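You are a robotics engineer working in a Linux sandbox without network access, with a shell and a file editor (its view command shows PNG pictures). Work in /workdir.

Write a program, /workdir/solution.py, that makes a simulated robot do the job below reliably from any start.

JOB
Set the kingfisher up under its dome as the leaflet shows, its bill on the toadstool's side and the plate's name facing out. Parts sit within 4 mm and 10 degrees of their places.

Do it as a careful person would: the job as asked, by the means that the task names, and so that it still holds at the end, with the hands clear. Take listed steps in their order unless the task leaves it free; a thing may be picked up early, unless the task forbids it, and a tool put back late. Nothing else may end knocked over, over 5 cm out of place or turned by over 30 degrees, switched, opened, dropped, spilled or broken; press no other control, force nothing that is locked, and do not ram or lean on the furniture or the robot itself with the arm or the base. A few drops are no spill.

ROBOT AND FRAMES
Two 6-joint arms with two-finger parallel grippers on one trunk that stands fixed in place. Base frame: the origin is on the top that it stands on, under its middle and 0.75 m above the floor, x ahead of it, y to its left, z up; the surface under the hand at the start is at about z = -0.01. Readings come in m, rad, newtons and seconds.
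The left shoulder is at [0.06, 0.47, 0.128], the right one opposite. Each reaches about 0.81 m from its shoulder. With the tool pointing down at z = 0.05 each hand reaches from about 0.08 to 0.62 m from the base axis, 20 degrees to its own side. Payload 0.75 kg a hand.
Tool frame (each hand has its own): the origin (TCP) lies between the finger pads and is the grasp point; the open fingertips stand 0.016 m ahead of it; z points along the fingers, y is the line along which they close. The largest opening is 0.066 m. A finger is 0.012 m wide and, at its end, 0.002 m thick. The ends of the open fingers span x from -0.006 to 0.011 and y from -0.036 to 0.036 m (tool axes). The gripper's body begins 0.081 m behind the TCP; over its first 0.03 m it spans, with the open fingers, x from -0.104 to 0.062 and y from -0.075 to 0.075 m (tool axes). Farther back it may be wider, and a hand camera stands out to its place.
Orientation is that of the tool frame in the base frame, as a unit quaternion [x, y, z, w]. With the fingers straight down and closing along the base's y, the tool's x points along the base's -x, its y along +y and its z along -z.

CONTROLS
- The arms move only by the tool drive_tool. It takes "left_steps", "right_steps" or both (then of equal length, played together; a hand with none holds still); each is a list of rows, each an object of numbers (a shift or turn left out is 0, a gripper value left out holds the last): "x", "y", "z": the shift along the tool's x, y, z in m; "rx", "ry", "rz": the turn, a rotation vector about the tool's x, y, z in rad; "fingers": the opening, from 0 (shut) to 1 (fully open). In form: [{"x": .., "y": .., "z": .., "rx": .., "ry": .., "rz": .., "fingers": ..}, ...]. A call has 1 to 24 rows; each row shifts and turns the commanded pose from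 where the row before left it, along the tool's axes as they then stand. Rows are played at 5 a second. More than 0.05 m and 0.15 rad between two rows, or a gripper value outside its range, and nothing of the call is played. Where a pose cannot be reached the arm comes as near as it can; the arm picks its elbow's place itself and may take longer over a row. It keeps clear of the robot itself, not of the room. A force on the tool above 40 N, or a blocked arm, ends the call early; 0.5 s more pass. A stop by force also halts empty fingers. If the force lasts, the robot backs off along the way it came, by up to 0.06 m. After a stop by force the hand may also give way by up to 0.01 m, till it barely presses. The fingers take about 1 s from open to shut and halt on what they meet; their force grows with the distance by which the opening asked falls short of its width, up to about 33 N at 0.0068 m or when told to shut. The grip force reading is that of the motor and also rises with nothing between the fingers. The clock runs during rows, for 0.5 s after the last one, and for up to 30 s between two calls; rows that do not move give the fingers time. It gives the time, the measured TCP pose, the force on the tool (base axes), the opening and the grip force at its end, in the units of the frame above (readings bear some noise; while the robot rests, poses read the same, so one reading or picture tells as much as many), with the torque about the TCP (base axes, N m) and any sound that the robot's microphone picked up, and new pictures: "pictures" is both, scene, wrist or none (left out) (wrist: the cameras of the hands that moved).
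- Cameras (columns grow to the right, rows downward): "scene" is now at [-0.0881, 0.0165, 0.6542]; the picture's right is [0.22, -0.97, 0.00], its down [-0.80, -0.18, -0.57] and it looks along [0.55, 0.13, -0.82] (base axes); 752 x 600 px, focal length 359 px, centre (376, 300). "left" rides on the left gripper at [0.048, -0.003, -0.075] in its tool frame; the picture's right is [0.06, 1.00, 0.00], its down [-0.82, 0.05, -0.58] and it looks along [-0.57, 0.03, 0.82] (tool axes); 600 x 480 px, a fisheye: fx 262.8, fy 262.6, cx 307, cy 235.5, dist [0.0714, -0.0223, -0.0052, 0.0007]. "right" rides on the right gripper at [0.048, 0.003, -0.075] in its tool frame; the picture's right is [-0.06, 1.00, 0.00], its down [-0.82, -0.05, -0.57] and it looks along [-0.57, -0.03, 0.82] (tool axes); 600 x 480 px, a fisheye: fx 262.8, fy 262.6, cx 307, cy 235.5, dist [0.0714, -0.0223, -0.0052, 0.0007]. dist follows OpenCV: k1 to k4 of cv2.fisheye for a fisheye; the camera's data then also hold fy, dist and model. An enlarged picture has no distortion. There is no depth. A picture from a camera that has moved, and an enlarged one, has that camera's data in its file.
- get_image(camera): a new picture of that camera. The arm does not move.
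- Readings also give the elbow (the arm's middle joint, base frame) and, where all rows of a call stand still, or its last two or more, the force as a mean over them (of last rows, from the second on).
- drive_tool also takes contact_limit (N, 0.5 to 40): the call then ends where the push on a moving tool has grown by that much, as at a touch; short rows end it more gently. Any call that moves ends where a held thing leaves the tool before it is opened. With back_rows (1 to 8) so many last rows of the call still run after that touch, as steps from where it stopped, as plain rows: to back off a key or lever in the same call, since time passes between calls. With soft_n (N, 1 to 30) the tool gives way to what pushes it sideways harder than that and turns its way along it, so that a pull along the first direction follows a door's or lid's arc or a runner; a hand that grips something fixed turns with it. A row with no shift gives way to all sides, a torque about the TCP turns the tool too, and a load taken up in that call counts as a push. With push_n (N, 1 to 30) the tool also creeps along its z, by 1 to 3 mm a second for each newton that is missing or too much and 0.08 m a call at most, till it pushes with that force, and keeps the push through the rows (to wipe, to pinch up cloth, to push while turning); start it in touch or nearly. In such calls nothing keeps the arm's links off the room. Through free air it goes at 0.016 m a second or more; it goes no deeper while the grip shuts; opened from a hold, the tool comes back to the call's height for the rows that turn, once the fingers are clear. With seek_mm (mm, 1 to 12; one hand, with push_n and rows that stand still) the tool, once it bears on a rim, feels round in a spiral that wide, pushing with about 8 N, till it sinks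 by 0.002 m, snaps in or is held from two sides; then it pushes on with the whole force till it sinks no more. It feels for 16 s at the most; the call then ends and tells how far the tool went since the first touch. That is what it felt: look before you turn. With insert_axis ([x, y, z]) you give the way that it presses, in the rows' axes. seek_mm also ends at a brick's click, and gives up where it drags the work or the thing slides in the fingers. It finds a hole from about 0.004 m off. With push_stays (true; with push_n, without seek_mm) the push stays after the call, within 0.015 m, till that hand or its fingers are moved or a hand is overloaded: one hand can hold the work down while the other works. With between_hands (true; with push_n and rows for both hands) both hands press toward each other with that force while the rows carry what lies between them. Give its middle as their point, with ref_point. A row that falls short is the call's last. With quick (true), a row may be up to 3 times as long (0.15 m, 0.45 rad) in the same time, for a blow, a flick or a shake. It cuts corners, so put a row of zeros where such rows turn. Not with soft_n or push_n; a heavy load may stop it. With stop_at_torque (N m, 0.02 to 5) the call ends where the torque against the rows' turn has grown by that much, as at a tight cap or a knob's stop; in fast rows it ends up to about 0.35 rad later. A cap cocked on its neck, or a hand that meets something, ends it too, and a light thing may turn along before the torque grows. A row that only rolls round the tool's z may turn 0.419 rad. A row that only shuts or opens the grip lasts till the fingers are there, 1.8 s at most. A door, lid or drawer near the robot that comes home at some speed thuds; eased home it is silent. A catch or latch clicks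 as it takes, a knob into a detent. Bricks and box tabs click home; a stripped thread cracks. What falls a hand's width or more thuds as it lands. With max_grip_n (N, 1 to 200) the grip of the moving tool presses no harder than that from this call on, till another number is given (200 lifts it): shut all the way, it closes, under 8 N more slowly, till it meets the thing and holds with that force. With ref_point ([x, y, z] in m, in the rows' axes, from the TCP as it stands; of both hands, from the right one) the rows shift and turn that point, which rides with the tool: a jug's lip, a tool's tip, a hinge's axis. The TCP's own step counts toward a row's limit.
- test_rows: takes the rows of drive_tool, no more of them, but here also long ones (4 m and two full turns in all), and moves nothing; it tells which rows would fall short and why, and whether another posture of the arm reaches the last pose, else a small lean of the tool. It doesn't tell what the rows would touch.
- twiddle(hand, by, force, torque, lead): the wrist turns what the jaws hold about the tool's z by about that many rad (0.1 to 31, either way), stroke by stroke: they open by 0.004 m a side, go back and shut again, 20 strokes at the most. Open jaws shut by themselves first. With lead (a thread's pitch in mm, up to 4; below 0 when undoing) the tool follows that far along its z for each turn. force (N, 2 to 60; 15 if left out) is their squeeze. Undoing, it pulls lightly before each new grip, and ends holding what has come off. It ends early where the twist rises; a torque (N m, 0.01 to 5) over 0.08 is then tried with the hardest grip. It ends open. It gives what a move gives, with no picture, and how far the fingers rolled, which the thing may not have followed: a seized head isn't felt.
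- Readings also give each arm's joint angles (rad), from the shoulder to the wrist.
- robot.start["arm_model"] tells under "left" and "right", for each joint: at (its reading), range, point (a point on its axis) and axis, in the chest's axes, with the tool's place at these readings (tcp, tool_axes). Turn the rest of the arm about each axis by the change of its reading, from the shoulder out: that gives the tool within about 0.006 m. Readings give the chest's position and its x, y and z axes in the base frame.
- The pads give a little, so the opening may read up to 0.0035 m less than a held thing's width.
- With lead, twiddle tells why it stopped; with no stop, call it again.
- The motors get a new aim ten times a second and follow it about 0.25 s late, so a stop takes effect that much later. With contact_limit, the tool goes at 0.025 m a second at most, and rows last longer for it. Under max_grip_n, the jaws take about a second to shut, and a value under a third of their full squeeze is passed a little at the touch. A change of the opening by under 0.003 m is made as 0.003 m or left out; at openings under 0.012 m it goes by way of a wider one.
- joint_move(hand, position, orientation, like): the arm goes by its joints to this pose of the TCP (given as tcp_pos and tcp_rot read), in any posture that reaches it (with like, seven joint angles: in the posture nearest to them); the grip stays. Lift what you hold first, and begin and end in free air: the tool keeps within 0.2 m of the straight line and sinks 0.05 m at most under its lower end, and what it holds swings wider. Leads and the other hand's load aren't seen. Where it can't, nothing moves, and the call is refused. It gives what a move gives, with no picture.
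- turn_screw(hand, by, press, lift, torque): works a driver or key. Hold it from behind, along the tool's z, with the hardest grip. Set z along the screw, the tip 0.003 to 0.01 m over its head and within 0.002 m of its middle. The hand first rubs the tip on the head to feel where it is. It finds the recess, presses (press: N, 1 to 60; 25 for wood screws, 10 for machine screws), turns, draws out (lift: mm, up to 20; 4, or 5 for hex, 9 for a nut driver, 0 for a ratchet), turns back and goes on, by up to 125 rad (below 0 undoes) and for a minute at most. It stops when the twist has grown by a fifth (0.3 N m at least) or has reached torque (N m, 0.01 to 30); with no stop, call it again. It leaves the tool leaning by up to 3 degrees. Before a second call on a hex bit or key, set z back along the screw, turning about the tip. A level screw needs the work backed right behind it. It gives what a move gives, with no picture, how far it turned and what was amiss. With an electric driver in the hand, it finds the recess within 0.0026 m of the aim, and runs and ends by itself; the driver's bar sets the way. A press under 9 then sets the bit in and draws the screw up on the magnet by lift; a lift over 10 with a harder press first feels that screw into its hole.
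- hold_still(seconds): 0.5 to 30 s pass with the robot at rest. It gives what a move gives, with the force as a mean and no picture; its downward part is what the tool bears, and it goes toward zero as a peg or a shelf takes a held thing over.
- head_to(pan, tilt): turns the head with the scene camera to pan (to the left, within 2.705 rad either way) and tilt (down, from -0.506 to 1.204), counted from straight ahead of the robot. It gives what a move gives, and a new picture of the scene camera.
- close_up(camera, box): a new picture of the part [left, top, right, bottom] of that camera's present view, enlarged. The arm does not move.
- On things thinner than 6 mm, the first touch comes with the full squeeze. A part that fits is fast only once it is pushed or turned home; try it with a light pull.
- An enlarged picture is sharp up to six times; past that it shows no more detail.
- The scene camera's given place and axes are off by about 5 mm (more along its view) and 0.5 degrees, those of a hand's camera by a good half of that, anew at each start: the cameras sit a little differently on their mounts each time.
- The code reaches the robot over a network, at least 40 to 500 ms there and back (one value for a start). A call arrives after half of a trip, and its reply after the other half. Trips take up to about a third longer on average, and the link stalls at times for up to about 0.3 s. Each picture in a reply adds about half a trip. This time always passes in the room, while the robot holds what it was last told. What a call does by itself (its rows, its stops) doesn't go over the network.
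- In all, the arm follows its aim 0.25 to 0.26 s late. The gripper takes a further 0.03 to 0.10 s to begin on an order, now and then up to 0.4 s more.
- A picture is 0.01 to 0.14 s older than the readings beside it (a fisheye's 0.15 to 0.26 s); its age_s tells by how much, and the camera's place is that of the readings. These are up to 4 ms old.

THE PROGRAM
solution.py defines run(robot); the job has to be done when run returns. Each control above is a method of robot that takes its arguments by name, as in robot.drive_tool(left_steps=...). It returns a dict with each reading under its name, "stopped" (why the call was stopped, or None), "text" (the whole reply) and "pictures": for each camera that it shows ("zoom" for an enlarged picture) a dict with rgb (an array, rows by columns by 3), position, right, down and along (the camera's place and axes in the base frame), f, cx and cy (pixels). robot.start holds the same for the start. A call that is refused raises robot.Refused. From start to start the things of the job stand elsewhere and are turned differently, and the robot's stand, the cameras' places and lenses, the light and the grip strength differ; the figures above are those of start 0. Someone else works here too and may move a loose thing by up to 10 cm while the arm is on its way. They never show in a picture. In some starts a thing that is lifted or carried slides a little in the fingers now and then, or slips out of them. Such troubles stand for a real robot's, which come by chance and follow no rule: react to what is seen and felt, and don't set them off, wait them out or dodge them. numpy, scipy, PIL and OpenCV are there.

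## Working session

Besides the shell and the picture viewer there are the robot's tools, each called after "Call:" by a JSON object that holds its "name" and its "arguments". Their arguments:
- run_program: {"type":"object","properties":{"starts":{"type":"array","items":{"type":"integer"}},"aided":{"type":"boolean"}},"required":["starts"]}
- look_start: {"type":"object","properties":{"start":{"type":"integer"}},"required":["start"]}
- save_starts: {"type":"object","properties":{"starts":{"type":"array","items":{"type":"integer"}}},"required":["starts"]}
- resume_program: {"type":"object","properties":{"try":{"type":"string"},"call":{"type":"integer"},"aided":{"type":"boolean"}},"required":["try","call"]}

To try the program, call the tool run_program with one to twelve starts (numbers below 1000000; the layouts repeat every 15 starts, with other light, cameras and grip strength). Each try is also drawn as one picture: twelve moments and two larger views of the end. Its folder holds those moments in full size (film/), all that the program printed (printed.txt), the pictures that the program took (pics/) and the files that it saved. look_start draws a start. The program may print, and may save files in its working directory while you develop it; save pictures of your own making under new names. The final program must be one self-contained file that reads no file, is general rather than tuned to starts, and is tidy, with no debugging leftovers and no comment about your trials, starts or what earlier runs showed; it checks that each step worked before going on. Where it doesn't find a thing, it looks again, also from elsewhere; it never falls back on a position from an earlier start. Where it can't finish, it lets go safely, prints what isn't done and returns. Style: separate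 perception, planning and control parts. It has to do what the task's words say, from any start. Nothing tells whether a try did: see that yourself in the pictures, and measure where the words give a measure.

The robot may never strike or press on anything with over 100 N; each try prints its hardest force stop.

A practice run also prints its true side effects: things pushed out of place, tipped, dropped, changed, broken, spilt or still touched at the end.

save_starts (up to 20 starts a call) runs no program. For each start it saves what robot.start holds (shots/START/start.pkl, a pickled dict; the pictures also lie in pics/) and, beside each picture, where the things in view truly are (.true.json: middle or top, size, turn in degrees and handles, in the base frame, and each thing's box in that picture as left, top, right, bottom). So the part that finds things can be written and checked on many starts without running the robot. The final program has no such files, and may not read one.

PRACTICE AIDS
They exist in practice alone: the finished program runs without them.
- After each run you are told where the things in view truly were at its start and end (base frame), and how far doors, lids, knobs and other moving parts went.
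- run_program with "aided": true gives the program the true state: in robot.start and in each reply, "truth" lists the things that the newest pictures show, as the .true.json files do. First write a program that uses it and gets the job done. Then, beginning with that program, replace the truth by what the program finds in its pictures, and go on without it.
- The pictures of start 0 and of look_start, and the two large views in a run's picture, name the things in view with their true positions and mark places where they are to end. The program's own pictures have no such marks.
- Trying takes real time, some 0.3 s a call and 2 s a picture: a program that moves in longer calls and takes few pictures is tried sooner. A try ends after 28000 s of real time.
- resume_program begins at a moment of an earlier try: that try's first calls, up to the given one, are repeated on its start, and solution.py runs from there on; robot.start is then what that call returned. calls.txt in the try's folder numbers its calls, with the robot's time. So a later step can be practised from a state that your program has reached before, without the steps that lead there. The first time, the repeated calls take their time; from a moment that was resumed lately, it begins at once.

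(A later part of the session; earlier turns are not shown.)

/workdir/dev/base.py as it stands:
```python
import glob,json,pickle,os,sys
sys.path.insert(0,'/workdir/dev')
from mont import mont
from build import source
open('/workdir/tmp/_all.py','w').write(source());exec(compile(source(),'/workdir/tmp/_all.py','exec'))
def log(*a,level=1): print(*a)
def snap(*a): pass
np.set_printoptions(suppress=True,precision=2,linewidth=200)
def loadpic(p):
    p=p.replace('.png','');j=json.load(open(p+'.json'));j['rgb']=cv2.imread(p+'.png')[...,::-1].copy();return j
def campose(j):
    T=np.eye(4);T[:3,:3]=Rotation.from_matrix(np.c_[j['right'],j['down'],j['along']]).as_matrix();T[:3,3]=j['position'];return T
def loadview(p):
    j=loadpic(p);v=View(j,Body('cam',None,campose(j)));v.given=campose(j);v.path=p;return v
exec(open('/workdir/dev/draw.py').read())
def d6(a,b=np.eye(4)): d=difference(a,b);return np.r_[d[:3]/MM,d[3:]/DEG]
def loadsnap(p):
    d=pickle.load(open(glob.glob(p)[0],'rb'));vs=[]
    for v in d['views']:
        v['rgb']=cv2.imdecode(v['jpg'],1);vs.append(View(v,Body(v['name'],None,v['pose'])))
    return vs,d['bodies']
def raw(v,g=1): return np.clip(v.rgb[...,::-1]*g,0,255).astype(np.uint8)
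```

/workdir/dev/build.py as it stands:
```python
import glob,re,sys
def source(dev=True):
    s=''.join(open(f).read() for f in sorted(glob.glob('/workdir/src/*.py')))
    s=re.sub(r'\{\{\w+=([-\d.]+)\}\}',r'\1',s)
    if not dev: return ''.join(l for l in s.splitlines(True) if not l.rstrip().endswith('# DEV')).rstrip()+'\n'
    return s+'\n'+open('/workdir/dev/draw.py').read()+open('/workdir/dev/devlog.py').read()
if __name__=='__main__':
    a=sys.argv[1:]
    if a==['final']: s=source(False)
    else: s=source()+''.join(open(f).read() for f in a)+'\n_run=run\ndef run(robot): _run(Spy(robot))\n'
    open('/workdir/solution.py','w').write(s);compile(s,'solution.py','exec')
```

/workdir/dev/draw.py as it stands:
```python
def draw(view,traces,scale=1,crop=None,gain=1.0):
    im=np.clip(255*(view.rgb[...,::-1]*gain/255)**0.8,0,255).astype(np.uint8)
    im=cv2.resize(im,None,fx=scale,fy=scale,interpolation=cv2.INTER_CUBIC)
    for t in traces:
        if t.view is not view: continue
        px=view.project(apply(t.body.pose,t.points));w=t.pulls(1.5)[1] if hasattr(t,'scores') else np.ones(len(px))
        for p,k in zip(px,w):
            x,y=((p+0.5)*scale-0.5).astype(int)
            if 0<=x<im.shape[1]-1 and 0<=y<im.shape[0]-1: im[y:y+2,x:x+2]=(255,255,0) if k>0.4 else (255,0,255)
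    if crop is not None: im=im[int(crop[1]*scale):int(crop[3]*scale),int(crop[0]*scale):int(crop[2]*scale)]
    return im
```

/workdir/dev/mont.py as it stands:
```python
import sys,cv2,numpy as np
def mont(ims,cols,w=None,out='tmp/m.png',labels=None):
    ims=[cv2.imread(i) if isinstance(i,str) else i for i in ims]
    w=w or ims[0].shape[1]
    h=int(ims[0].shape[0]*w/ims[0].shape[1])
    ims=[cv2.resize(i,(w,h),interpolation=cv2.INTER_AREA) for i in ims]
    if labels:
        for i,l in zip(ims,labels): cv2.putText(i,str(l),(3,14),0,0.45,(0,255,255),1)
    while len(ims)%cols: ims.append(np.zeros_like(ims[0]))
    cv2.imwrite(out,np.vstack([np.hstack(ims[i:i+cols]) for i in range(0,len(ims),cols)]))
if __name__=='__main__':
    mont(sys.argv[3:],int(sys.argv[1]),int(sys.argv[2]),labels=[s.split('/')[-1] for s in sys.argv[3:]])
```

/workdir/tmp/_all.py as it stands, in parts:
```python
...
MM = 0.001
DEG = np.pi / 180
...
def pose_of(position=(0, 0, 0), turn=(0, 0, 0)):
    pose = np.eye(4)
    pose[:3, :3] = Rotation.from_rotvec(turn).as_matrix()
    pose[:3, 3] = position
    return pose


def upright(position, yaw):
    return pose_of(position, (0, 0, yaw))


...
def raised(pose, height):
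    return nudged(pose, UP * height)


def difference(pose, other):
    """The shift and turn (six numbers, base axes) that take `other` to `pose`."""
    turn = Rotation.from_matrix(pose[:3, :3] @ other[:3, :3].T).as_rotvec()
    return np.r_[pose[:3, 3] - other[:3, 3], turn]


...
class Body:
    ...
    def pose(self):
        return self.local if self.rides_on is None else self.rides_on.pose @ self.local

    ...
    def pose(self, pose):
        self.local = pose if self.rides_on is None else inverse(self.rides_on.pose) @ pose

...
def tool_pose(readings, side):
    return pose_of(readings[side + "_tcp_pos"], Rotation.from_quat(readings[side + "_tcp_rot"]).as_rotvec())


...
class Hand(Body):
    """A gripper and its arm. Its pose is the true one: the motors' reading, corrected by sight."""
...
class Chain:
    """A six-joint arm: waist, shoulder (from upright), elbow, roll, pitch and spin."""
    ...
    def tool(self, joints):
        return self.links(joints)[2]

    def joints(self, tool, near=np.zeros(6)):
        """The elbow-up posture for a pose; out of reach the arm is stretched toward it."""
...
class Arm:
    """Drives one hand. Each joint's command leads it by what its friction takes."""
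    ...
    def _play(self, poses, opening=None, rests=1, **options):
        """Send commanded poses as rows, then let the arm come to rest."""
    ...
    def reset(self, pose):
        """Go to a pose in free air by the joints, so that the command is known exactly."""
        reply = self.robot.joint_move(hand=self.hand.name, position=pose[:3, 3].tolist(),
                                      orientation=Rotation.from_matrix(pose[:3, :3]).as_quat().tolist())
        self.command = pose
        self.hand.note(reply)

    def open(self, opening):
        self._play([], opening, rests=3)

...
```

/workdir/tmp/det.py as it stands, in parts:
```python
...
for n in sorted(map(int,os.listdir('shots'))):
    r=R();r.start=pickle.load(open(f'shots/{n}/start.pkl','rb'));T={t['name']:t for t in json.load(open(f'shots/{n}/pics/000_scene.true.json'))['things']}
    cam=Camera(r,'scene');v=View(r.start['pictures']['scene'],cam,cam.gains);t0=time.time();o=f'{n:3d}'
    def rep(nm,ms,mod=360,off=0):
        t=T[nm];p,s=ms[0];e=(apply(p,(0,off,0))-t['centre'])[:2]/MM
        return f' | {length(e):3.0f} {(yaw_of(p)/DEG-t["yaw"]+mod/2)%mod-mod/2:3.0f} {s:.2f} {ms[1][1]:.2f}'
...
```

Call:
{"name": "save_starts", "arguments": {"starts": [15,16,17,18,19,20,21,22,23,24,25,26,27,28,29,30,31,32,33,34]}}

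```text
shots/15: start.pkl, pics/000_scene.true.json, pics/000_right.true.json, pics/000_left.true.json
shots/16: start.pkl, pics/000_scene.true.json, pics/000_right.true.json, pics/000_left.true.json
shots/17: start.pkl, pics/000_scene.true.json, pics/000_right.true.json, pics/000_left.true.json
shots/18: start.pkl, pics/000_scene.true.json, pics/000_right.true.json, pics/000_left.true.json
shots/19: start.pkl, pics/000_scene.true.json, pics/000_right.true.json, pics/000_left.true.json
shots/20: start.pkl, pics/000_scene.true.json, pics/000_right.true.json, pics/000_left.true.json
shots/21: start.pkl, pics/000_scene.true.json, pics/000_right.true.json, pics/000_left.true.json
shots/22: start.pkl, pics/000_scene.true.json, pics/000_right.true.json, pics/000_left.true.json
shots/23: start.pkl, pics/000_scene.true.json, pics/000_right.true.json, pics/000_left.true.json
shots/24: start.pkl, pics/000_scene.true.json, pics/000_right.true.json, pics/000_left.true.json
shots/25: start.pkl, pics/000_scene.true.json, pics/000_right.true.json, pics/000_left.true.json
shots/26: start.pkl, pics/000_scene.true.json, pics/000_right.true.json, pics/000_left.true.json
shots/27: start.pkl, pics/000_scene.true.json, pics/000_right.true.json, pics/000_left.true.json
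shots/28: start.pkl, pics/000_scene.true.json, pics/000_right.true.json, pics/000_left.true.json
shots/29: start.pkl, pics/000_scene.true.json, pics/000_right.true.json, pics/000_left.true.json
shots/30: start.pkl, pics/000_scene.true.json, pics/000_right.true.json, pics/000_left.true.json
shots/31: start.pkl, pics/000_scene.true.json, pics/000_right.true.json, pics/000_left.true.json
shots/32: start.pkl, pics/000_scene.true.json, pics/000_right.true.json, pics/000_left.true.json
shots/33: start.pkl, pics/000_scene.true.json, pics/000_right.true.json, pics/000_left.true.json
shots/34: start.pkl, pics/000_scene.true.json, pics/000_right.true.json, pics/000_left.true.json
```

```bash
cd /workdir; sed -i "s|T={t\['name'\]:t for t in json.load(open(f'shots/{n}/pics/000_scene.true.json'))\['things'\]}|T={t['name']:t for f in glob.glob(f'shots/{n}/pics/*.true.json') for t in json.load(open(f))['things']}|; s|        t=T\[nm\];|        if nm not in T: return f' \| ------- {ms[0][1]:.2f} {ms[1][1]:.2f}'\n        t=T[nm];|" tmp/det.py; python3 tmp/det.py | tail -31; python3 -c "
import json,glob
for n in (0,15,30,8,23,4,19,34):
    T={t['name']:t for f in glob.glob(f'shots/{n}/pics/*.true.json') for t in json.load(open(f))['things']}
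    print(n,[(k[:6],T[k]['centre'],T[k]['yaw']) for k in ('mossy plinth','bird block','knobbed dome') if k in T])
"
```

```text
  4 | ------- 0.98 0.41 | 238   5 0.75 0.70 |  19   1 0.90 0.70 |  21   3 0.90 0.88 |  16   0 0.57 0.29 1.1 1.4
  5 | ------- 0.96 0.32 | 127  15 0.77 0.74 |  13  -4 0.91 0.72 |   8  -3 0.94 0.89 |   9   0 0.61 0.30 1.1 1.6
  6 |  16   0 0.95 0.35 | 190  32 0.76 0.75 |  14  -5 0.85 0.71 | ------- 0.97 0.90 |  13   0 0.50 0.30 1.1 1.6
  7 | ------- 0.97 0.39 | 172  32 0.77 0.75 |  12  -2 0.88 0.68 |  12   0 0.97 0.91 |  12   0 0.55 0.29 1.1 1.5
  8 | ------- 0.97 0.50 |  13   4 0.67 0.64 |  12  -2 0.84 0.68 |  15   2 0.94 0.89 |  11   0 0.59 0.33 1.1 1.6
  9 |   4   0 0.97 0.43 |   6   2 0.73 0.66 |   7   0 0.87 0.70 |   6   1 0.95 0.91 |   4   0 0.56 0.30 1.1 1.5
 10 |   3   0 0.96 0.39 |   6   0 0.76 0.67 |   6  -1 0.88 0.72 | ------- 0.95 0.91 |   4   0 0.59 0.31 1.1 1.5
 11 |   4   0 0.97 0.33 |   6   2 0.78 0.76 |   5  -3 0.92 0.72 |   3  -1 0.95 0.89 |   4   0 0.57 0.29 1.1 1.4
 12 |   2   0 0.96 0.33 |   4   0 0.75 0.75 |   2   1 0.91 0.71 |  10   1 0.93 0.87 |   1   0 0.43 0.26 1.1 1.4
 13 | ------- 0.97 0.38 | 245  48 0.75 0.69 |  13  -2 0.88 0.65 | ------- 0.94 0.87 |   8   0 0.51 0.30 1.0 1.5
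 14 |   6   0 0.97 0.40 |   3   1 0.83 0.72 |   6   2 0.86 0.70 |   3   0 0.92 0.88 |   7   0 0.56 0.30 1.0 1.4
 15 |   7   0 0.96 0.36 | 164  -9 0.73 0.72 |   9  -1 0.91 0.68 |   7  -0 0.97 0.96 |   9   0 0.59 0.27 1.0 1.4
 16 |  10   0 0.97 0.34 |   8   0 0.80 0.75 |   9  -1 0.91 0.70 |  10   3 0.94 0.89 |  10   0 0.47 0.30 1.0 1.4
 17 |   6   0 0.96 0.36 | 198  20 0.77 0.70 |   7   1 0.93 0.69 | 132  81 0.83 0.83 |   9   0 0.56 0.30 1.1 1.5
 18 |  11   0 0.97 0.33 | 153  -1 0.79 0.77 |  18  -1 0.89 0.72 |  15  -0 0.94 0.91 |  10   0 0.54 0.25 1.0 1.4
 19 |   7   0 0.98 0.43 | 226   5 0.75 0.70 |  11   1 0.90 0.70 |  11  -1 0.89 0.87 |   6   0 0.45 0.24 1.1 1.4
 20 |   3   0 0.97 0.41 | 124  15 0.79 0.75 |   6  -4 0.89 0.71 |   7   1 0.94 0.89 |   1   0 0.62 0.28 1.1 1.4
 21 |   2   0 0.98 0.40 | 213  32 0.77 0.74 |   7  -5 0.85 0.72 | ------- 0.96 0.90 |   3   0 0.61 0.27 1.0 1.4
 22 | ------- 0.97 0.35 | 157  32 0.78 0.76 |   9  -2 0.89 0.69 | ------- 0.97 0.91 |   4   0 0.56 0.33 1.0 1.4
 23 | ------- 0.96 0.43 |  10   4 0.67 0.65 |  12  -2 0.84 0.69 |  13   2 0.94 0.90 |  14   0 0.61 0.33 1.0 1.4
 24 |   8   0 0.97 0.36 |   7   2 0.73 0.69 |  10   0 0.86 0.70 |  13   1 0.96 0.94 |  12   0 0.54 0.27 1.0 1.4
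 25 |   6   0 0.96 0.38 |   6   0 0.77 0.69 |   4  -1 0.89 0.70 |   6   1 0.95 0.91 |   5   0 0.55 0.28 1.0 1.4
 26 |   6   0 0.97 0.34 |   4   2 0.79 0.76 |   9  -3 0.93 0.71 |   8  -1 0.96 0.90 |   6   0 0.51 0.32 1.0 1.5
 27 | ------- 0.97 0.41 | 205  10 0.77 0.76 |   2   1 0.90 0.69 |   9   1 0.93 0.88 |   8   0 0.51 0.30 1.0 1.4
 28 |   7   0 0.96 0.33 | 237  48 0.77 0.69 |   3  -2 0.89 0.65 | ------- 0.95 0.89 |   8   0 0.53 0.29 1.0 1.4
 29 |  15   0 0.98 0.34 |  16   1 0.81 0.75 |  21   2 0.84 0.69 |  24   0 0.91 0.89 |  10   0 0.57 0.27 1.0 1.4
 30 | ------- 0.96 0.31 |   2   1 0.71 0.71 |   4  -1 0.92 0.68 | ------- 0.96 0.92 |   2   0 0.50 0.26 1.1 1.4
 31 |   8   0 0.97 0.33 |  10   0 0.78 0.78 |  13  -1 0.91 0.71 | ------- 0.95 0.90 |   6   0 0.60 0.28 1.0 1.3
 32 |   4   0 0.96 0.34 | 193  20 0.77 0.69 |   3   1 0.93 0.70 |   6  -3 0.83 0.83 |   3   0 0.67 0.32 1.0 1.4
 33 |  19   0 0.97 0.33 | 163  -1 0.80 0.75 |  22  -1 0.87 0.72 | ------- 0.94 0.94 |  13   0 0.55 0.29 1.0 1.4
 34 | ------- 0.97 0.39 | 226   5 0.72 0.69 |  17   1 0.91 0.69 |  13   3 0.90 0.88 |   8   0 0.49 0.26 1.0 1.4
0 [('mossy ', [0.335, 0.099, 0.005], -94.0), ('bird b', [0.156, 0.271, 0.002], -101.0), ('knobbe', [0.246, -0.123, 0.085], -120.0)]
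15 [('mossy ', [0.335, 0.099, 0.014], -94.0), ('bird b', [0.156, 0.271, 0.011], -101.0), ('knobbe', [0.246, -0.123, 0.093], -120.0)]
30 [('bird b', [0.156, 0.271, 0.003], -101.0), ('knobbe', [0.246, -0.123, 0.086], -120.0)]
8 [('bird b', [0.119, 0.323, 0.004], -134.0), ('knobbe', [0.101, -0.131, 0.086], -142.0)]
23 [('bird b', [0.119, 0.323, 0.006], -134.0), ('knobbe', [0.101, -0.131, 0.089], -142.0)]
4 [('bird b', [0.12, 0.293, 0.008], -115.0), ('knobbe', [0.254, -0.141, 0.091], -66.0)]
19 [('mossy ', [0.303, 0.068, 0.013], -84.0), ('bird b', [0.12, 0.293, 0.01], -115.0), ('knobbe', [0.254, -0.141, 0.093], -66.0)]
34 [('bird b', [0.12, 0.293, 0.006], -115.0), ('knobbe', [0.254, -0.141, 0.089], -66.0)]
```

```bash
cd /workdir; cat > tmp/sm.py <<'E'
import sys;sys.path.insert(0,'dev')
from base import *
D=np.array(pickle.load(open('runs/007_start0/small.pkl','rb')))*1000
q0,dq,c0,c1,q1,mid,half=D.transpose(1,0,2)
ims=[]
for j in range(6):
    im=np.full((400,500,3),255,np.uint8);X=lambda x:int(250+x*7);Y=lambda y:int(200-y*9)
    for g in range(-30,31,10): cv2.line(im,(X(g),0),(X(g),400),(220,220,220));cv2.line(im,(0,Y(g)),(500,Y(g)),(220,220,220))
    for i in range(len(D)): cv2.circle(im,(X(c1[i,j]-q0[i,j]-mid[i,j]),Y(q1[i,j]-q0[i,j])),3,(0,0,255) if abs(dq[i,j])>1.2 else (255,0,0),-1 if i<60 else 1)
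    cv2.putText(im,f'j{j} half {half[0,j]:.1f}',(5,15),0,.5,0);ims.append(im)
mont(ims,3)
print((c1-c0)[5:12]);print((q1-q0)[5:12])
E
python3 tmp/sm.py
```

```text
[[-13.71   0.06  19.98   7.91   0.     0.  ]
 [ -0.   -38.81   0.     0.   -11.13  -0.  ]
 [  0.     0.     0.    -0.    -8.69  -0.  ]
 [  7.15  -0.12 -26.77   0.    21.84  -0.  ]
 [  0.    35.17  -0.     0.   -10.81  -0.  ]
 [ -0.     3.11   0.     0.     0.     0.  ]
 [ -0.     0.     0.     2.52  12.97  -0.  ]]
[[ -8.26  -1.23  11.88  11.5   -3.69   0.29]
 [ -1.55   2.25  -2.34  -1.42   3.8   -3.3 ]
 [  0.72  -3.31   1.78   2.92 -11.23   2.21]
 [  4.49  -1.04 -13.04  -2.05   6.79  -0.16]
 [  1.24   0.37  -2.05  -2.83  -4.21   3.61]
 [  0.47   0.26  -0.99  -1.25  -1.98   1.15]
 [  1.77   2.48   2.16  -3.15   4.19   7.36]]
```

View /workdir/tmp/m.png

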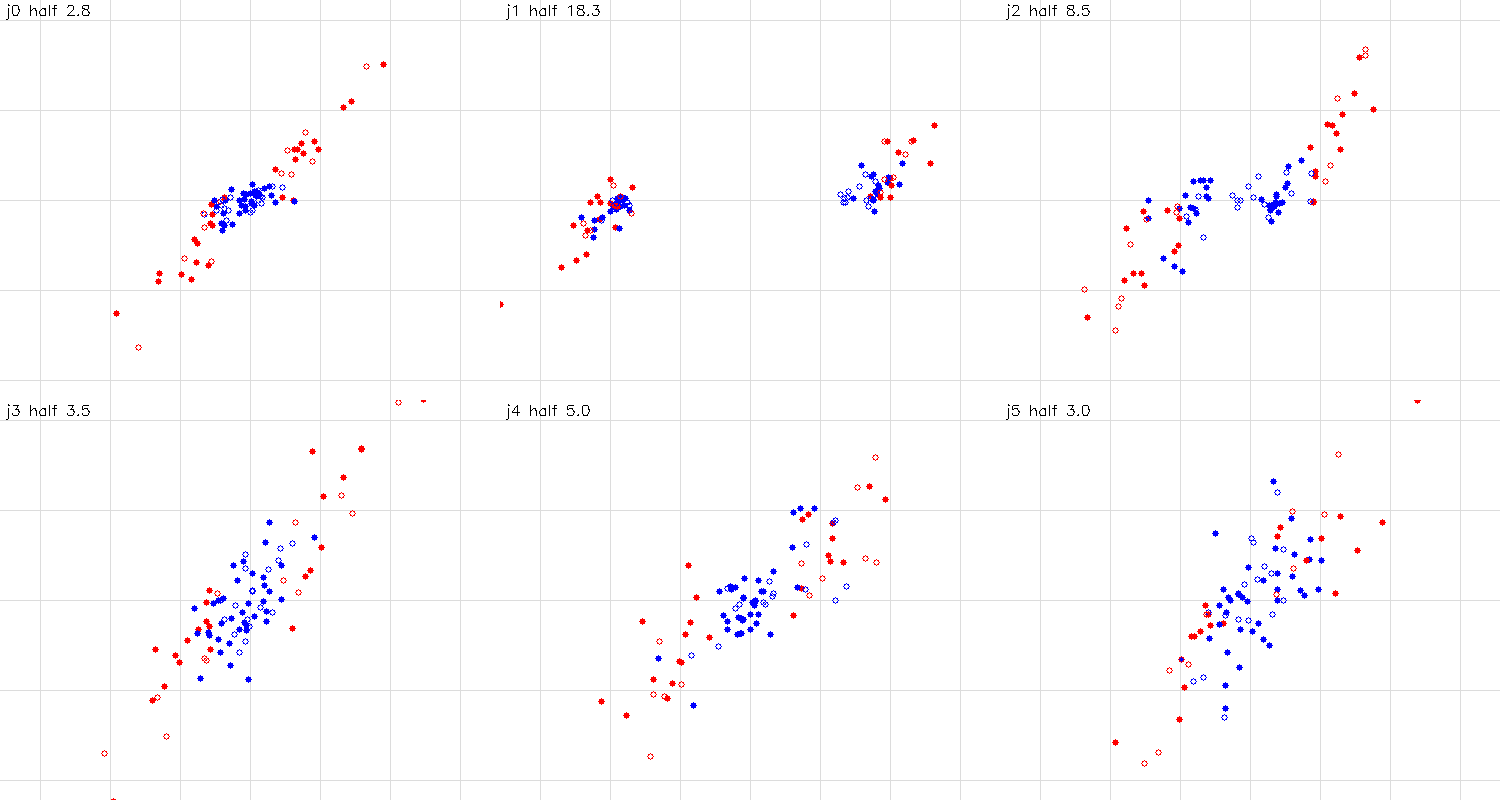

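```bash
cd /workdir; cat > tmp/sm2.py <<'E'
import sys;sys.path.insert(0,'dev')
from base import *
for n in (0,1,3):
    s=pickle.load(open(f'shots/{n}/start.pkl','rb'));c=Chain(s['arm_model']['left'],s['chest position'])
    L=[l[3] for l in pickle.load(open(f'runs/005_start{n}/log.pkl','rb')) if 'left_tcp_pos' in l[3]]
    crank=c.limits[1,0]-s['arm_model']['left']['range'][1][0]
    J=np.array([np.delete(r['left_joint angles'],2)+[0,crank,-crank,0,0,0] for r in L]);Q=np.array([c.joints(tool_pose(r,'left'),j) for r,j in zip(L,J)])
    print(len(L),'mean',(Q-J).mean(0)*1000,'sd',(Q-J).std(0)*1000,'dsd',np.diff(Q-J,axis=0).std(0)*1000/1.41)
    E=np.array([difference(tool_pose(r,'left'),c.tool(j)) for r,j in zip(L,J)])*1000;print(E.mean(0),E.std(0),np.diff(E,axis=0).std(0)/1.41)
    print(L[3]['left_joint angles'],L[3]['left_tcp_rot'],L[3]['left_elbow'],s['chest position'],L[3]['chest position'])
print(np.diff(J,axis=0)[8:20]*1000);print([k for k in L[3]])
D=np.array(pickle.load(open('runs/007_start0/small.pkl','rb')))
print(np.array([difference(c.tool(d[4]),c.tool(d[0]+d[1])) for d in D]).std(0)*1000)
E
python3 tmp/sm2.py
```

```text
Traceback (most recent call last):
  File "/workdir/tmp/sm2.py", line 5, in <module>
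    L=[l[3] for l in pickle.load(open(f'runs/005_start{n}/log.pkl','rb')) if 'left_tcp_pos' in l[3]]
                                 ~~~~^^^^^^^^^^^^^^^^^^^^^^^^^^^^^^^^^^^
FileNotFoundError: [Errno 2] No such file or directory: 'runs/005_start0/log.pkl'
```

```bash
cd /workdir; ls runs/00[2-5]*/ | tr '\n' ' '; sed -i "s/for n in (0,1,3):/for f in glob.glob('runs\/00[345]*\/log.pkl'):\n    n=int(f.split('start')[1][0])/; s/open(f'runs\/005_start{n}\/log.pkl'/open(f/" tmp/sm2.py; python3 tmp/sm2.py
```

```text
runs/002_start0/: calls.txt film film.png pics printed.txt solution.py  runs/003_start0/: calls.txt film film.png log.pkl pics printed.txt solution.py  runs/004_start0/: calls.txt film film.png log.pkl pics printed.txt solution.py  runs/005_start0/: calls.txt db.pkl film film.png pics printed.txt solution.py  runs/005_start1/: calls.txt db.pkl film film.png pics printed.txt solution.py  runs/005_start3/: calls.txt db.pkl film film.png pics printed.txt solution.py 44 mean [-1819.84    -2.09     1.54    35.6     -0.95  -101.03] sd [185.42   0.65   1.05  50.15   1.3  190.58] dsd [79.31  0.46  0.86 21.12  1.1  79.4 ]
[   -0.26  -710.04     0.5      7.36    -1.77 -1741.75] [ 0.22 98.86  0.27  5.18  1.22  4.03] [ 0.16 41.86  0.21  2.82  0.97  2.75]
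[0.935, 0.264, 0.0, 1.714, -0.024, 0.906, 0.075] [0.419, 0.899, -0.053, 0.117] [0.1411, 0.3611, 0.4022] [0.0002, -0.0001, 0.1279] [0.0002, -0.0001, 0.1279]
27 mean [-1207.45    -0.85     0.55   -98.22  -190.94   989.9 ] sd [1259.62    1.09    0.95  733.83  541.38 2678.  ] dsd [ 710.47    0.96    1.01  523.58  234.29 1695.19]
[  -0.26 -352.97    0.18    4.59   -0.41 -668.22] [   0.2   316.98    0.29  600.8     1.28 1426.01] [   0.2   106.55    0.27  685.71    1.19 1324.81]
[-0.215, 0.122, 0.0, 1.899, -0.065, 1.464, -0.199] [0.0, 0.985, -0.005, -0.174] [0.1528, 0.4901, 0.4189] [0.0002, -0.0001, 0.1279] [0.0002, -0.0001, 0.1279]
[[  -14.   -47.  -222.   -56.   234.   190.]
 [ 1150.   906.  -754.  -698.  -152.  1421.]
 [ -157.    -7.   152.   292.  -169.  -980.]
 [  410.    21.   -26.  -735.    80.  2275.]
 [ -206.  -322.   572.   197.  -785. -1044.]
 [   -3.  -117.  -159.   121.   272.  -126.]
 [  749.  -293.   271.  -327.   721.  1480.]
 [  483.   168.    87.  -220.   157.   602.]
 [-1061.   -42.  -279.   676.  -133. -2867.]
 [ -407.   396.  -250.   281.   304. -2016.]
 [ -131.   402.  -241.   105.   269.  -133.]
 [   -1.   -69.  -122.    41.   215.    89.]]
['stopped', 'text', 't', 'left_tcp_pos', 'left_tcp_rot', 'left_contact_force', 'left_mean force', 'left_wrist_torque', 'left_opening', 'left_gripper_force', 'left_joint angles', 'left_elbow', 'right_tcp_pos', 'right_tcp_rot', 'right_contact_force', 'right_mean force', 'right_wrist_torque', 'right_opening', 'right_gripper_force', 'right_joint angles', 'right_elbow', "left joints allow a turn about the tool's z of", 'chest position', 'chest axes', 'head pan, tilt']
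[0.68 0.76 1.29 3.91 3.45 3.35]
```

```bash
cd /workdir; cat > dev/exp4.py <<'E'
PAD=np.array([2.5,0,9])*MM
def grasp(point,heading,tilt):
    T=upright(np.array(point)*MM,heading*DEG)@pose_of(turn=(0,np.pi-tilt*DEG,0));return T@pose_of(-PAD)
def run(robot):
    hand=Hand(robot,'left');arm=Arm(robot,hand);c=arm.chain
    T=grasp((335,99,140),-94,28);arm.reset(T)
    last=[None]
    def rep(t):
        r=arm.reply;cur=(np.delete(r['left_joint angles'],2),hand.joints.copy(),hand.reading.pose.copy(),np.array(r['left_elbow']))
        if last[0]: l=last[0];log(t,((cur[0]-l[0])*1000).round().astype(int),(cur[1]-l[1])*1000,difference(cur[2],l[2])*1000,(cur[3]-l[3])*1000)
        last[0]=cur
    for i in range(6): arm._play([],rests=2);rep('zero')
    for i in range(10): arm._play([raised(arm.command,-.0005)]);rep('down')
    for i in range(8):
        q=c.joints(arm.command,hand.joints);q[1]+=.012*(-1)**(i+1);arm._play([c.tool(q)]);rep('sh')
    for i in range(8):
        q=c.joints(arm.command,hand.joints);q[0]+=.002;arm._play([c.tool(q)]);rep('wa')
E
python3 dev/build.py dev/exp4.py
```

```text
(no output)
```

Call:
{"name": "run_program", "arguments": {"starts": [0], "aided": true}}

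```text
start 0: the program ran to its end; ended at 36 s after 33 calls; force stops 0; side effects: none; picture: runs/010_start0/film.png
truly, at the start (base frame, m): stump middle [0.17, 0.345, 0.023], turned -101.0 degrees; bulrush middle [0.326, 0.369, 0.057], turned -109.0 degrees; bulrush middle [0.306, 0.312, 0.057], turned -109.0 degrees; toadstool middle [0.287, 0.255, 0.024], turned -109.0 degrees; wired kingfisher middle [0.159, 0.287, 0.042], turned -101.0 degrees; kingfisher plate middle [0.142, 0.197, 0.019], turned -101.0 degrees; knobbed dome middle [0.246, -0.123, 0.085], turned -120.0 degrees; groundwork block middle [0.306, 0.312, 0.002], turned -109.0 degrees; bird block middle [0.156, 0.271, 0.002], turned -101.0 degrees; mossy plinth middle [0.335, 0.099, 0.005], turned -94.0 degrees; kingfisher leaflet middle [0.595, 0.097, 0.123], turned -84.0 degrees
truly, at the end (base frame, m): stump middle [0.17, 0.345, 0.023], turned -101.0 degrees; bulrush middle [0.326, 0.369, 0.057], turned -109.0 degrees; bulrush middle [0.306, 0.312, 0.057], turned -109.0 degrees; toadstool middle [0.287, 0.255, 0.024], turned -109.0 degrees; wired kingfisher middle [0.159, 0.287, 0.042], turned -101.0 degrees; kingfisher plate middle [0.142, 0.197, 0.019], turned -101.0 degrees; knobbed dome middle [0.246, -0.123, 0.085], turned -120.0 degrees; mossy plinth middle [0.335, 0.099, 0.005], turned -94.0 degrees; groundwork block middle [0.306, 0.312, 0.002], turned -109.0 degrees; kingfisher leaflet middle [0.595, 0.097, 0.123], turned -84.0 degrees; bird block middle [0.156, 0.271, 0.002], turned -101.0 degrees
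```

```bash
cd /workdir; cat runs/009_start0/log.txt | cut -c1-170
```

```text
cat: runs/009_start0/log.txt: No such file or directory
```

```bash
cd /workdir; cat runs/010_start0/log.txt | cut -c1-170
```

```text
[3 4s] zero [0 0 0 0 0 0] [0. 0. 0. 0. 0. 0.] [0. 0. 0. 0. 0. 0.] [0. 0. 0.]
[4 5s] zero [0 0 0 0 0 0] [0. 0. 0. 0. 0. 0.] [0. 0. 0. 0. 0. 0.] [0. 0. 0.]
[5 6s] zero [0 0 0 0 0 0] [0. 0. 0. 0. 0. 0.] [0. 0. 0. 0. 0. 0.] [0. 0. 0.]
[6 7s] zero [0 0 0 0 0 0] [0. 0. 0. 0. 0. 0.] [0. 0. 0. 0. 0. 0.] [0. 0. 0.]
[7 8s] zero [0 0 0 0 0 0] [0. 0. 0. 0. 0. 0.] [0. 0. 0. 0. 0. 0.] [0. 0. 0.]
[8 9s] down [0 0 0 0 0 0] [0. 0. 0. 0. 0. 0.] [0. 0. 0. 0. 0. 0.] [0. 0. 0.]
[9 10s] down [ 3  0  2  0 -2  0] [-3.4  1.  -0.7  3.8  0.2 -3.7] [-0.8 -0.6 -0.5  3.1 -0.4 -1.4] [0. 0. 0.]
[10 12s] down [ 0  0  4  2 -2 -1] [ 0.4  0.9  3.  -2.9 -1.   2.7] [-0.5  0.2 -1.2  0.1  2.7 -0.7] [0. 0. 0.]
[11 13s] down [ 0  2  0  0 -2  0] [-0.   1.7  0.5 -0.6 -2.   1.1] [ 0.2 -0.2 -0.8  0.   0.   0. ] [ 1.1 -1.1  0.1]
[12 14s] down [0 0 0 0 0 0] [0. 0. 0. 0. 0. 0.] [0. 0. 0. 0. 0. 0.] [0. 0. 0.]
[13 15s] down [ 0  2  0  2 -1 -2] [ 0.7  2.6 -0.8 -0.7 -1.4  1.7] [ 0.6 -0.2 -0.8  0.   0.   0. ] [0. 0. 0.]
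[14 16s] down [0 0 0 0 0 0] [0. 0. 0. 0. 0. 0.] [0. 0. 0. 0. 0. 0.] [0. 0. 0.]
[15 17s] down [ 0  0  3  0 -4  0] [-0.3 -0.6  4.4 -1.2 -4.1  0.4] [-0.4  0.2 -1.  -0.3  0.4  1.3] [0. 0. 0.]
[16 18s] down [ 0  0  0  0 -2  0] [-0.   0.4 -0.6  0.   0.1 -0.1] [ 0.1 -0.1  0.   0.   0.   0. ] [0. 0. 0.]
[17 19s] down [ 0  1  0  0 -1 -2] [ 0.1 -0.6  2.8 -1.8 -5.7  2.6] [ 0.3 -0.2 -0.3 -2.8 -2.7  0.7] [0. 0. 0.]
[18 20s] sh [ 0  0  0  1  0 -7] [-0.6  0.7 -1.5  1.6  1.8  6.8] [-0.1 -0.1  0.   1.3 -3.5 -7.9] [0. 0. 0.]
[19 21s] sh [ 0  0  2  2  0 -3] [ 1.3  1.   0.5 -5.4  0.1  4.1] [-0.1 -0.2 -0.3 -2.6  2.8 -0.7] [0. 0. 0.]
[20 22s] sh [0 0 0 0 3 3] [-1.4 -0.4 -0.1  2.2  3.4 -4.8] [-0.9  0.2 -0.1  3.2  3.   0.7] [0. 0. 0.]
[21 23s] sh [ 0  2  0  0 -3 -2] [ 0.9  3.  -0.7 -0.9 -1.8  2.1] [ 0.7 -0.2 -1.   0.   0.   0. ] [ 0.9 -0.9 -1.2]
[22 24s] sh [0 0 0 0 0 0] [-0.4 -0.4  0.4  2.4 -0.7 -1.3] [ 0.1  0.2 -0.1  1.3 -1.4  0.3] [0. 0. 0.]
[23 25s] sh [0 0 0 0 0 0] [-0.4  0.1  0.2  0.  -0.4 -0.2] [-0.1 -0.1 -0.1  0.   0.   0. ] [0. 0. 0.]
[24 26s] sh [0 0 0 0 0 0] [ 0.2 -0.1  0.5 -0.2 -0.3  0.4] [ 0.   0.1 -0.1  0.   0.   0. ] [0. 0. 0.]
[25 28s] sh [ 0  4  0  2 -2  0] [-0.2  1.7  1.2 -0.4 -1.2 -0.5] [-0.1  0.  -1.1  1.1  1.7  1. ] [0. 0. 0.]
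[26 29s] wa [0 0 0 0 0 0] [-0.2  0.2 -0.3  0.1  0.  -0.2] [ 0.  -0.1  0.   0.   0.   0. ] [0. 0. 0.]
[27 30s] wa [0 0 0 0 0 0] [ 0.7 -1.   2.3 -3.4 -2.2  3.1] [-0.1  0.   0.  -2.7  0.1  0. ] [0. 0. 0.]
[28 31s] wa [-3  0  0  0  0  0] [ 1.9  0.9 -1.6  0.1  0.8 -1.3] [0.9 0.3 0.1 0.  0.7 2.7] [0. 0. 0.]
[29 32s] wa [-2  0  0  0  0  0] [ 2.5 -0.1  0.1 -0.3  0.4 -0.4] [0.8 0.7 0.  0.  0.7 2.7] [0. 0. 0.]
[30 33s] wa [-2  0  0  0  0 -1] [ 3.2 -0.2  1.2 -1.2 -1.7  2.8] [ 1.1  0.8 -0.2 -1.1 -1.   1.8] [1.2 0.2 0.2]
[31 34s] wa [-3  0  0  0  0  0] [ 2.5 -0.1 -0.9 -0.6  1.4  0.9] [ 0.8  0.6  0.3 -0.3  0.4  1.3] [-0.1  0.8 -0.1]
[32 35s] wa [0 0 0 0 0 0] [0. 0. 0. 0. 0. 0.] [0. 0. 0. 0. 0. 0.] [0. 0. 0.]
[33 36s] wa [-2  0  0  0  0  0] [ 0.1 -0.1 -0.4  2.9 -0.1 -2.8] [ 0.4  0.3  0.   1.7 -1.1  1.7] [0. 0. 0.]
```

```bash
cd /workdir; sed -i "s/np.delete(r\['left_joint angles'\],2)+/np.delete(r['left_joint angles'],2)*[-1,1,1,-1,1,-1]+/" tmp/sm2.py; python3 tmp/sm2.py | head -5;  python3 - <<'E'
import sys;sys.path.insert(0,'dev')
from base import *
for n in range(0,35,5):
  s=pickle.load(open(f'shots/{n}/start.pkl','rb'));o=[]
  for side in('left','right'):
    c=Chain(s['arm_model'][side],s['chest position']);crank=c.limits[1,0]-s['arm_model'][side]['range'][1][0]
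    J=np.delete(s[side+'_joint angles'],2)*[-1,1,1,-1,1,-1]+[0,crank,-crank,0,0,0];o+=[round(crank,4),difference(tool_pose(s,side),c.tool(J))*1000]
  print(*o)
E
```

```text
44 mean [-0.53 -2.09  1.54  0.6  -0.95 -1.08] sd [0.7  0.65 1.05 1.26 1.3  1.45] dsd [0.53 0.46 0.86 1.13 1.1  1.22]
[-0.26  0.07  0.5  -1.08 -1.14  0.24] [0.22 0.17 0.27 0.79 1.14 1.01] [0.16 0.12 0.21 0.74 0.89 0.72]
[0.935, 0.264, 0.0, 1.714, -0.024, 0.906, 0.075] [0.419, 0.899, -0.053, 0.117] [0.1411, 0.3611, 0.4022] [0.0002, -0.0001, 0.1279] [0.0002, -0.0001, 0.1279]
27 mean [-0.26 -0.85  0.55  0.05  0.44 -1.19] sd [1.14 1.09 0.95 1.78 0.96 1.87] dsd [0.81 0.96 1.01 1.72 1.05 1.95]
[-0.26  0.11  0.18 -0.14 -0.25  0.66] [0.2  0.21 0.29 0.94 1.16 1.43] [0.2  0.22 0.27 0.67 1.25 1.38]
0.1961 [-0.02  0.2   0.47  1.52 -1.28 -0.49] 0.1961 [-0.    1.87 -0.19  4.05 -1.41  8.81]
0.1957 [ 0.07  0.06 -0.39  0.05 -0.38  0.47] 0.1959 [ 0.04  1.47 -0.08  0.07 -0.41 11.  ]
0.1959 [ 0.04  0.13  0.21  1.23 -2.6   1.39] 0.1963 [-0.15  1.27  0.06 -0.03 -0.41 -2.  ]
0.1961 [-0.09  0.37  0.34  0.02 -1.66  2.43] 0.1958 [ 0.02  1.37  0.33  0.04 -2.41  8.  ]
0.1958 [ 0.12  0.02  0.01  0.68 -1.09  0.38] 0.1958 [ 0.06  1.37 -0.31  0.05 -0.41 11.  ]
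0.1958 [ 0.22  0.24  0.02 -0.03 -1.58  0.22] 0.1961 [ 0.08  1.07 -0.2  -0.03 -0.41 -3.  ]
0.1958 [-0.07  0.2   0.12 -0.7  -1.51  0.57] 0.1959 [ 0.36  1.87  0.03  4.05 -2.41  8.81]
```

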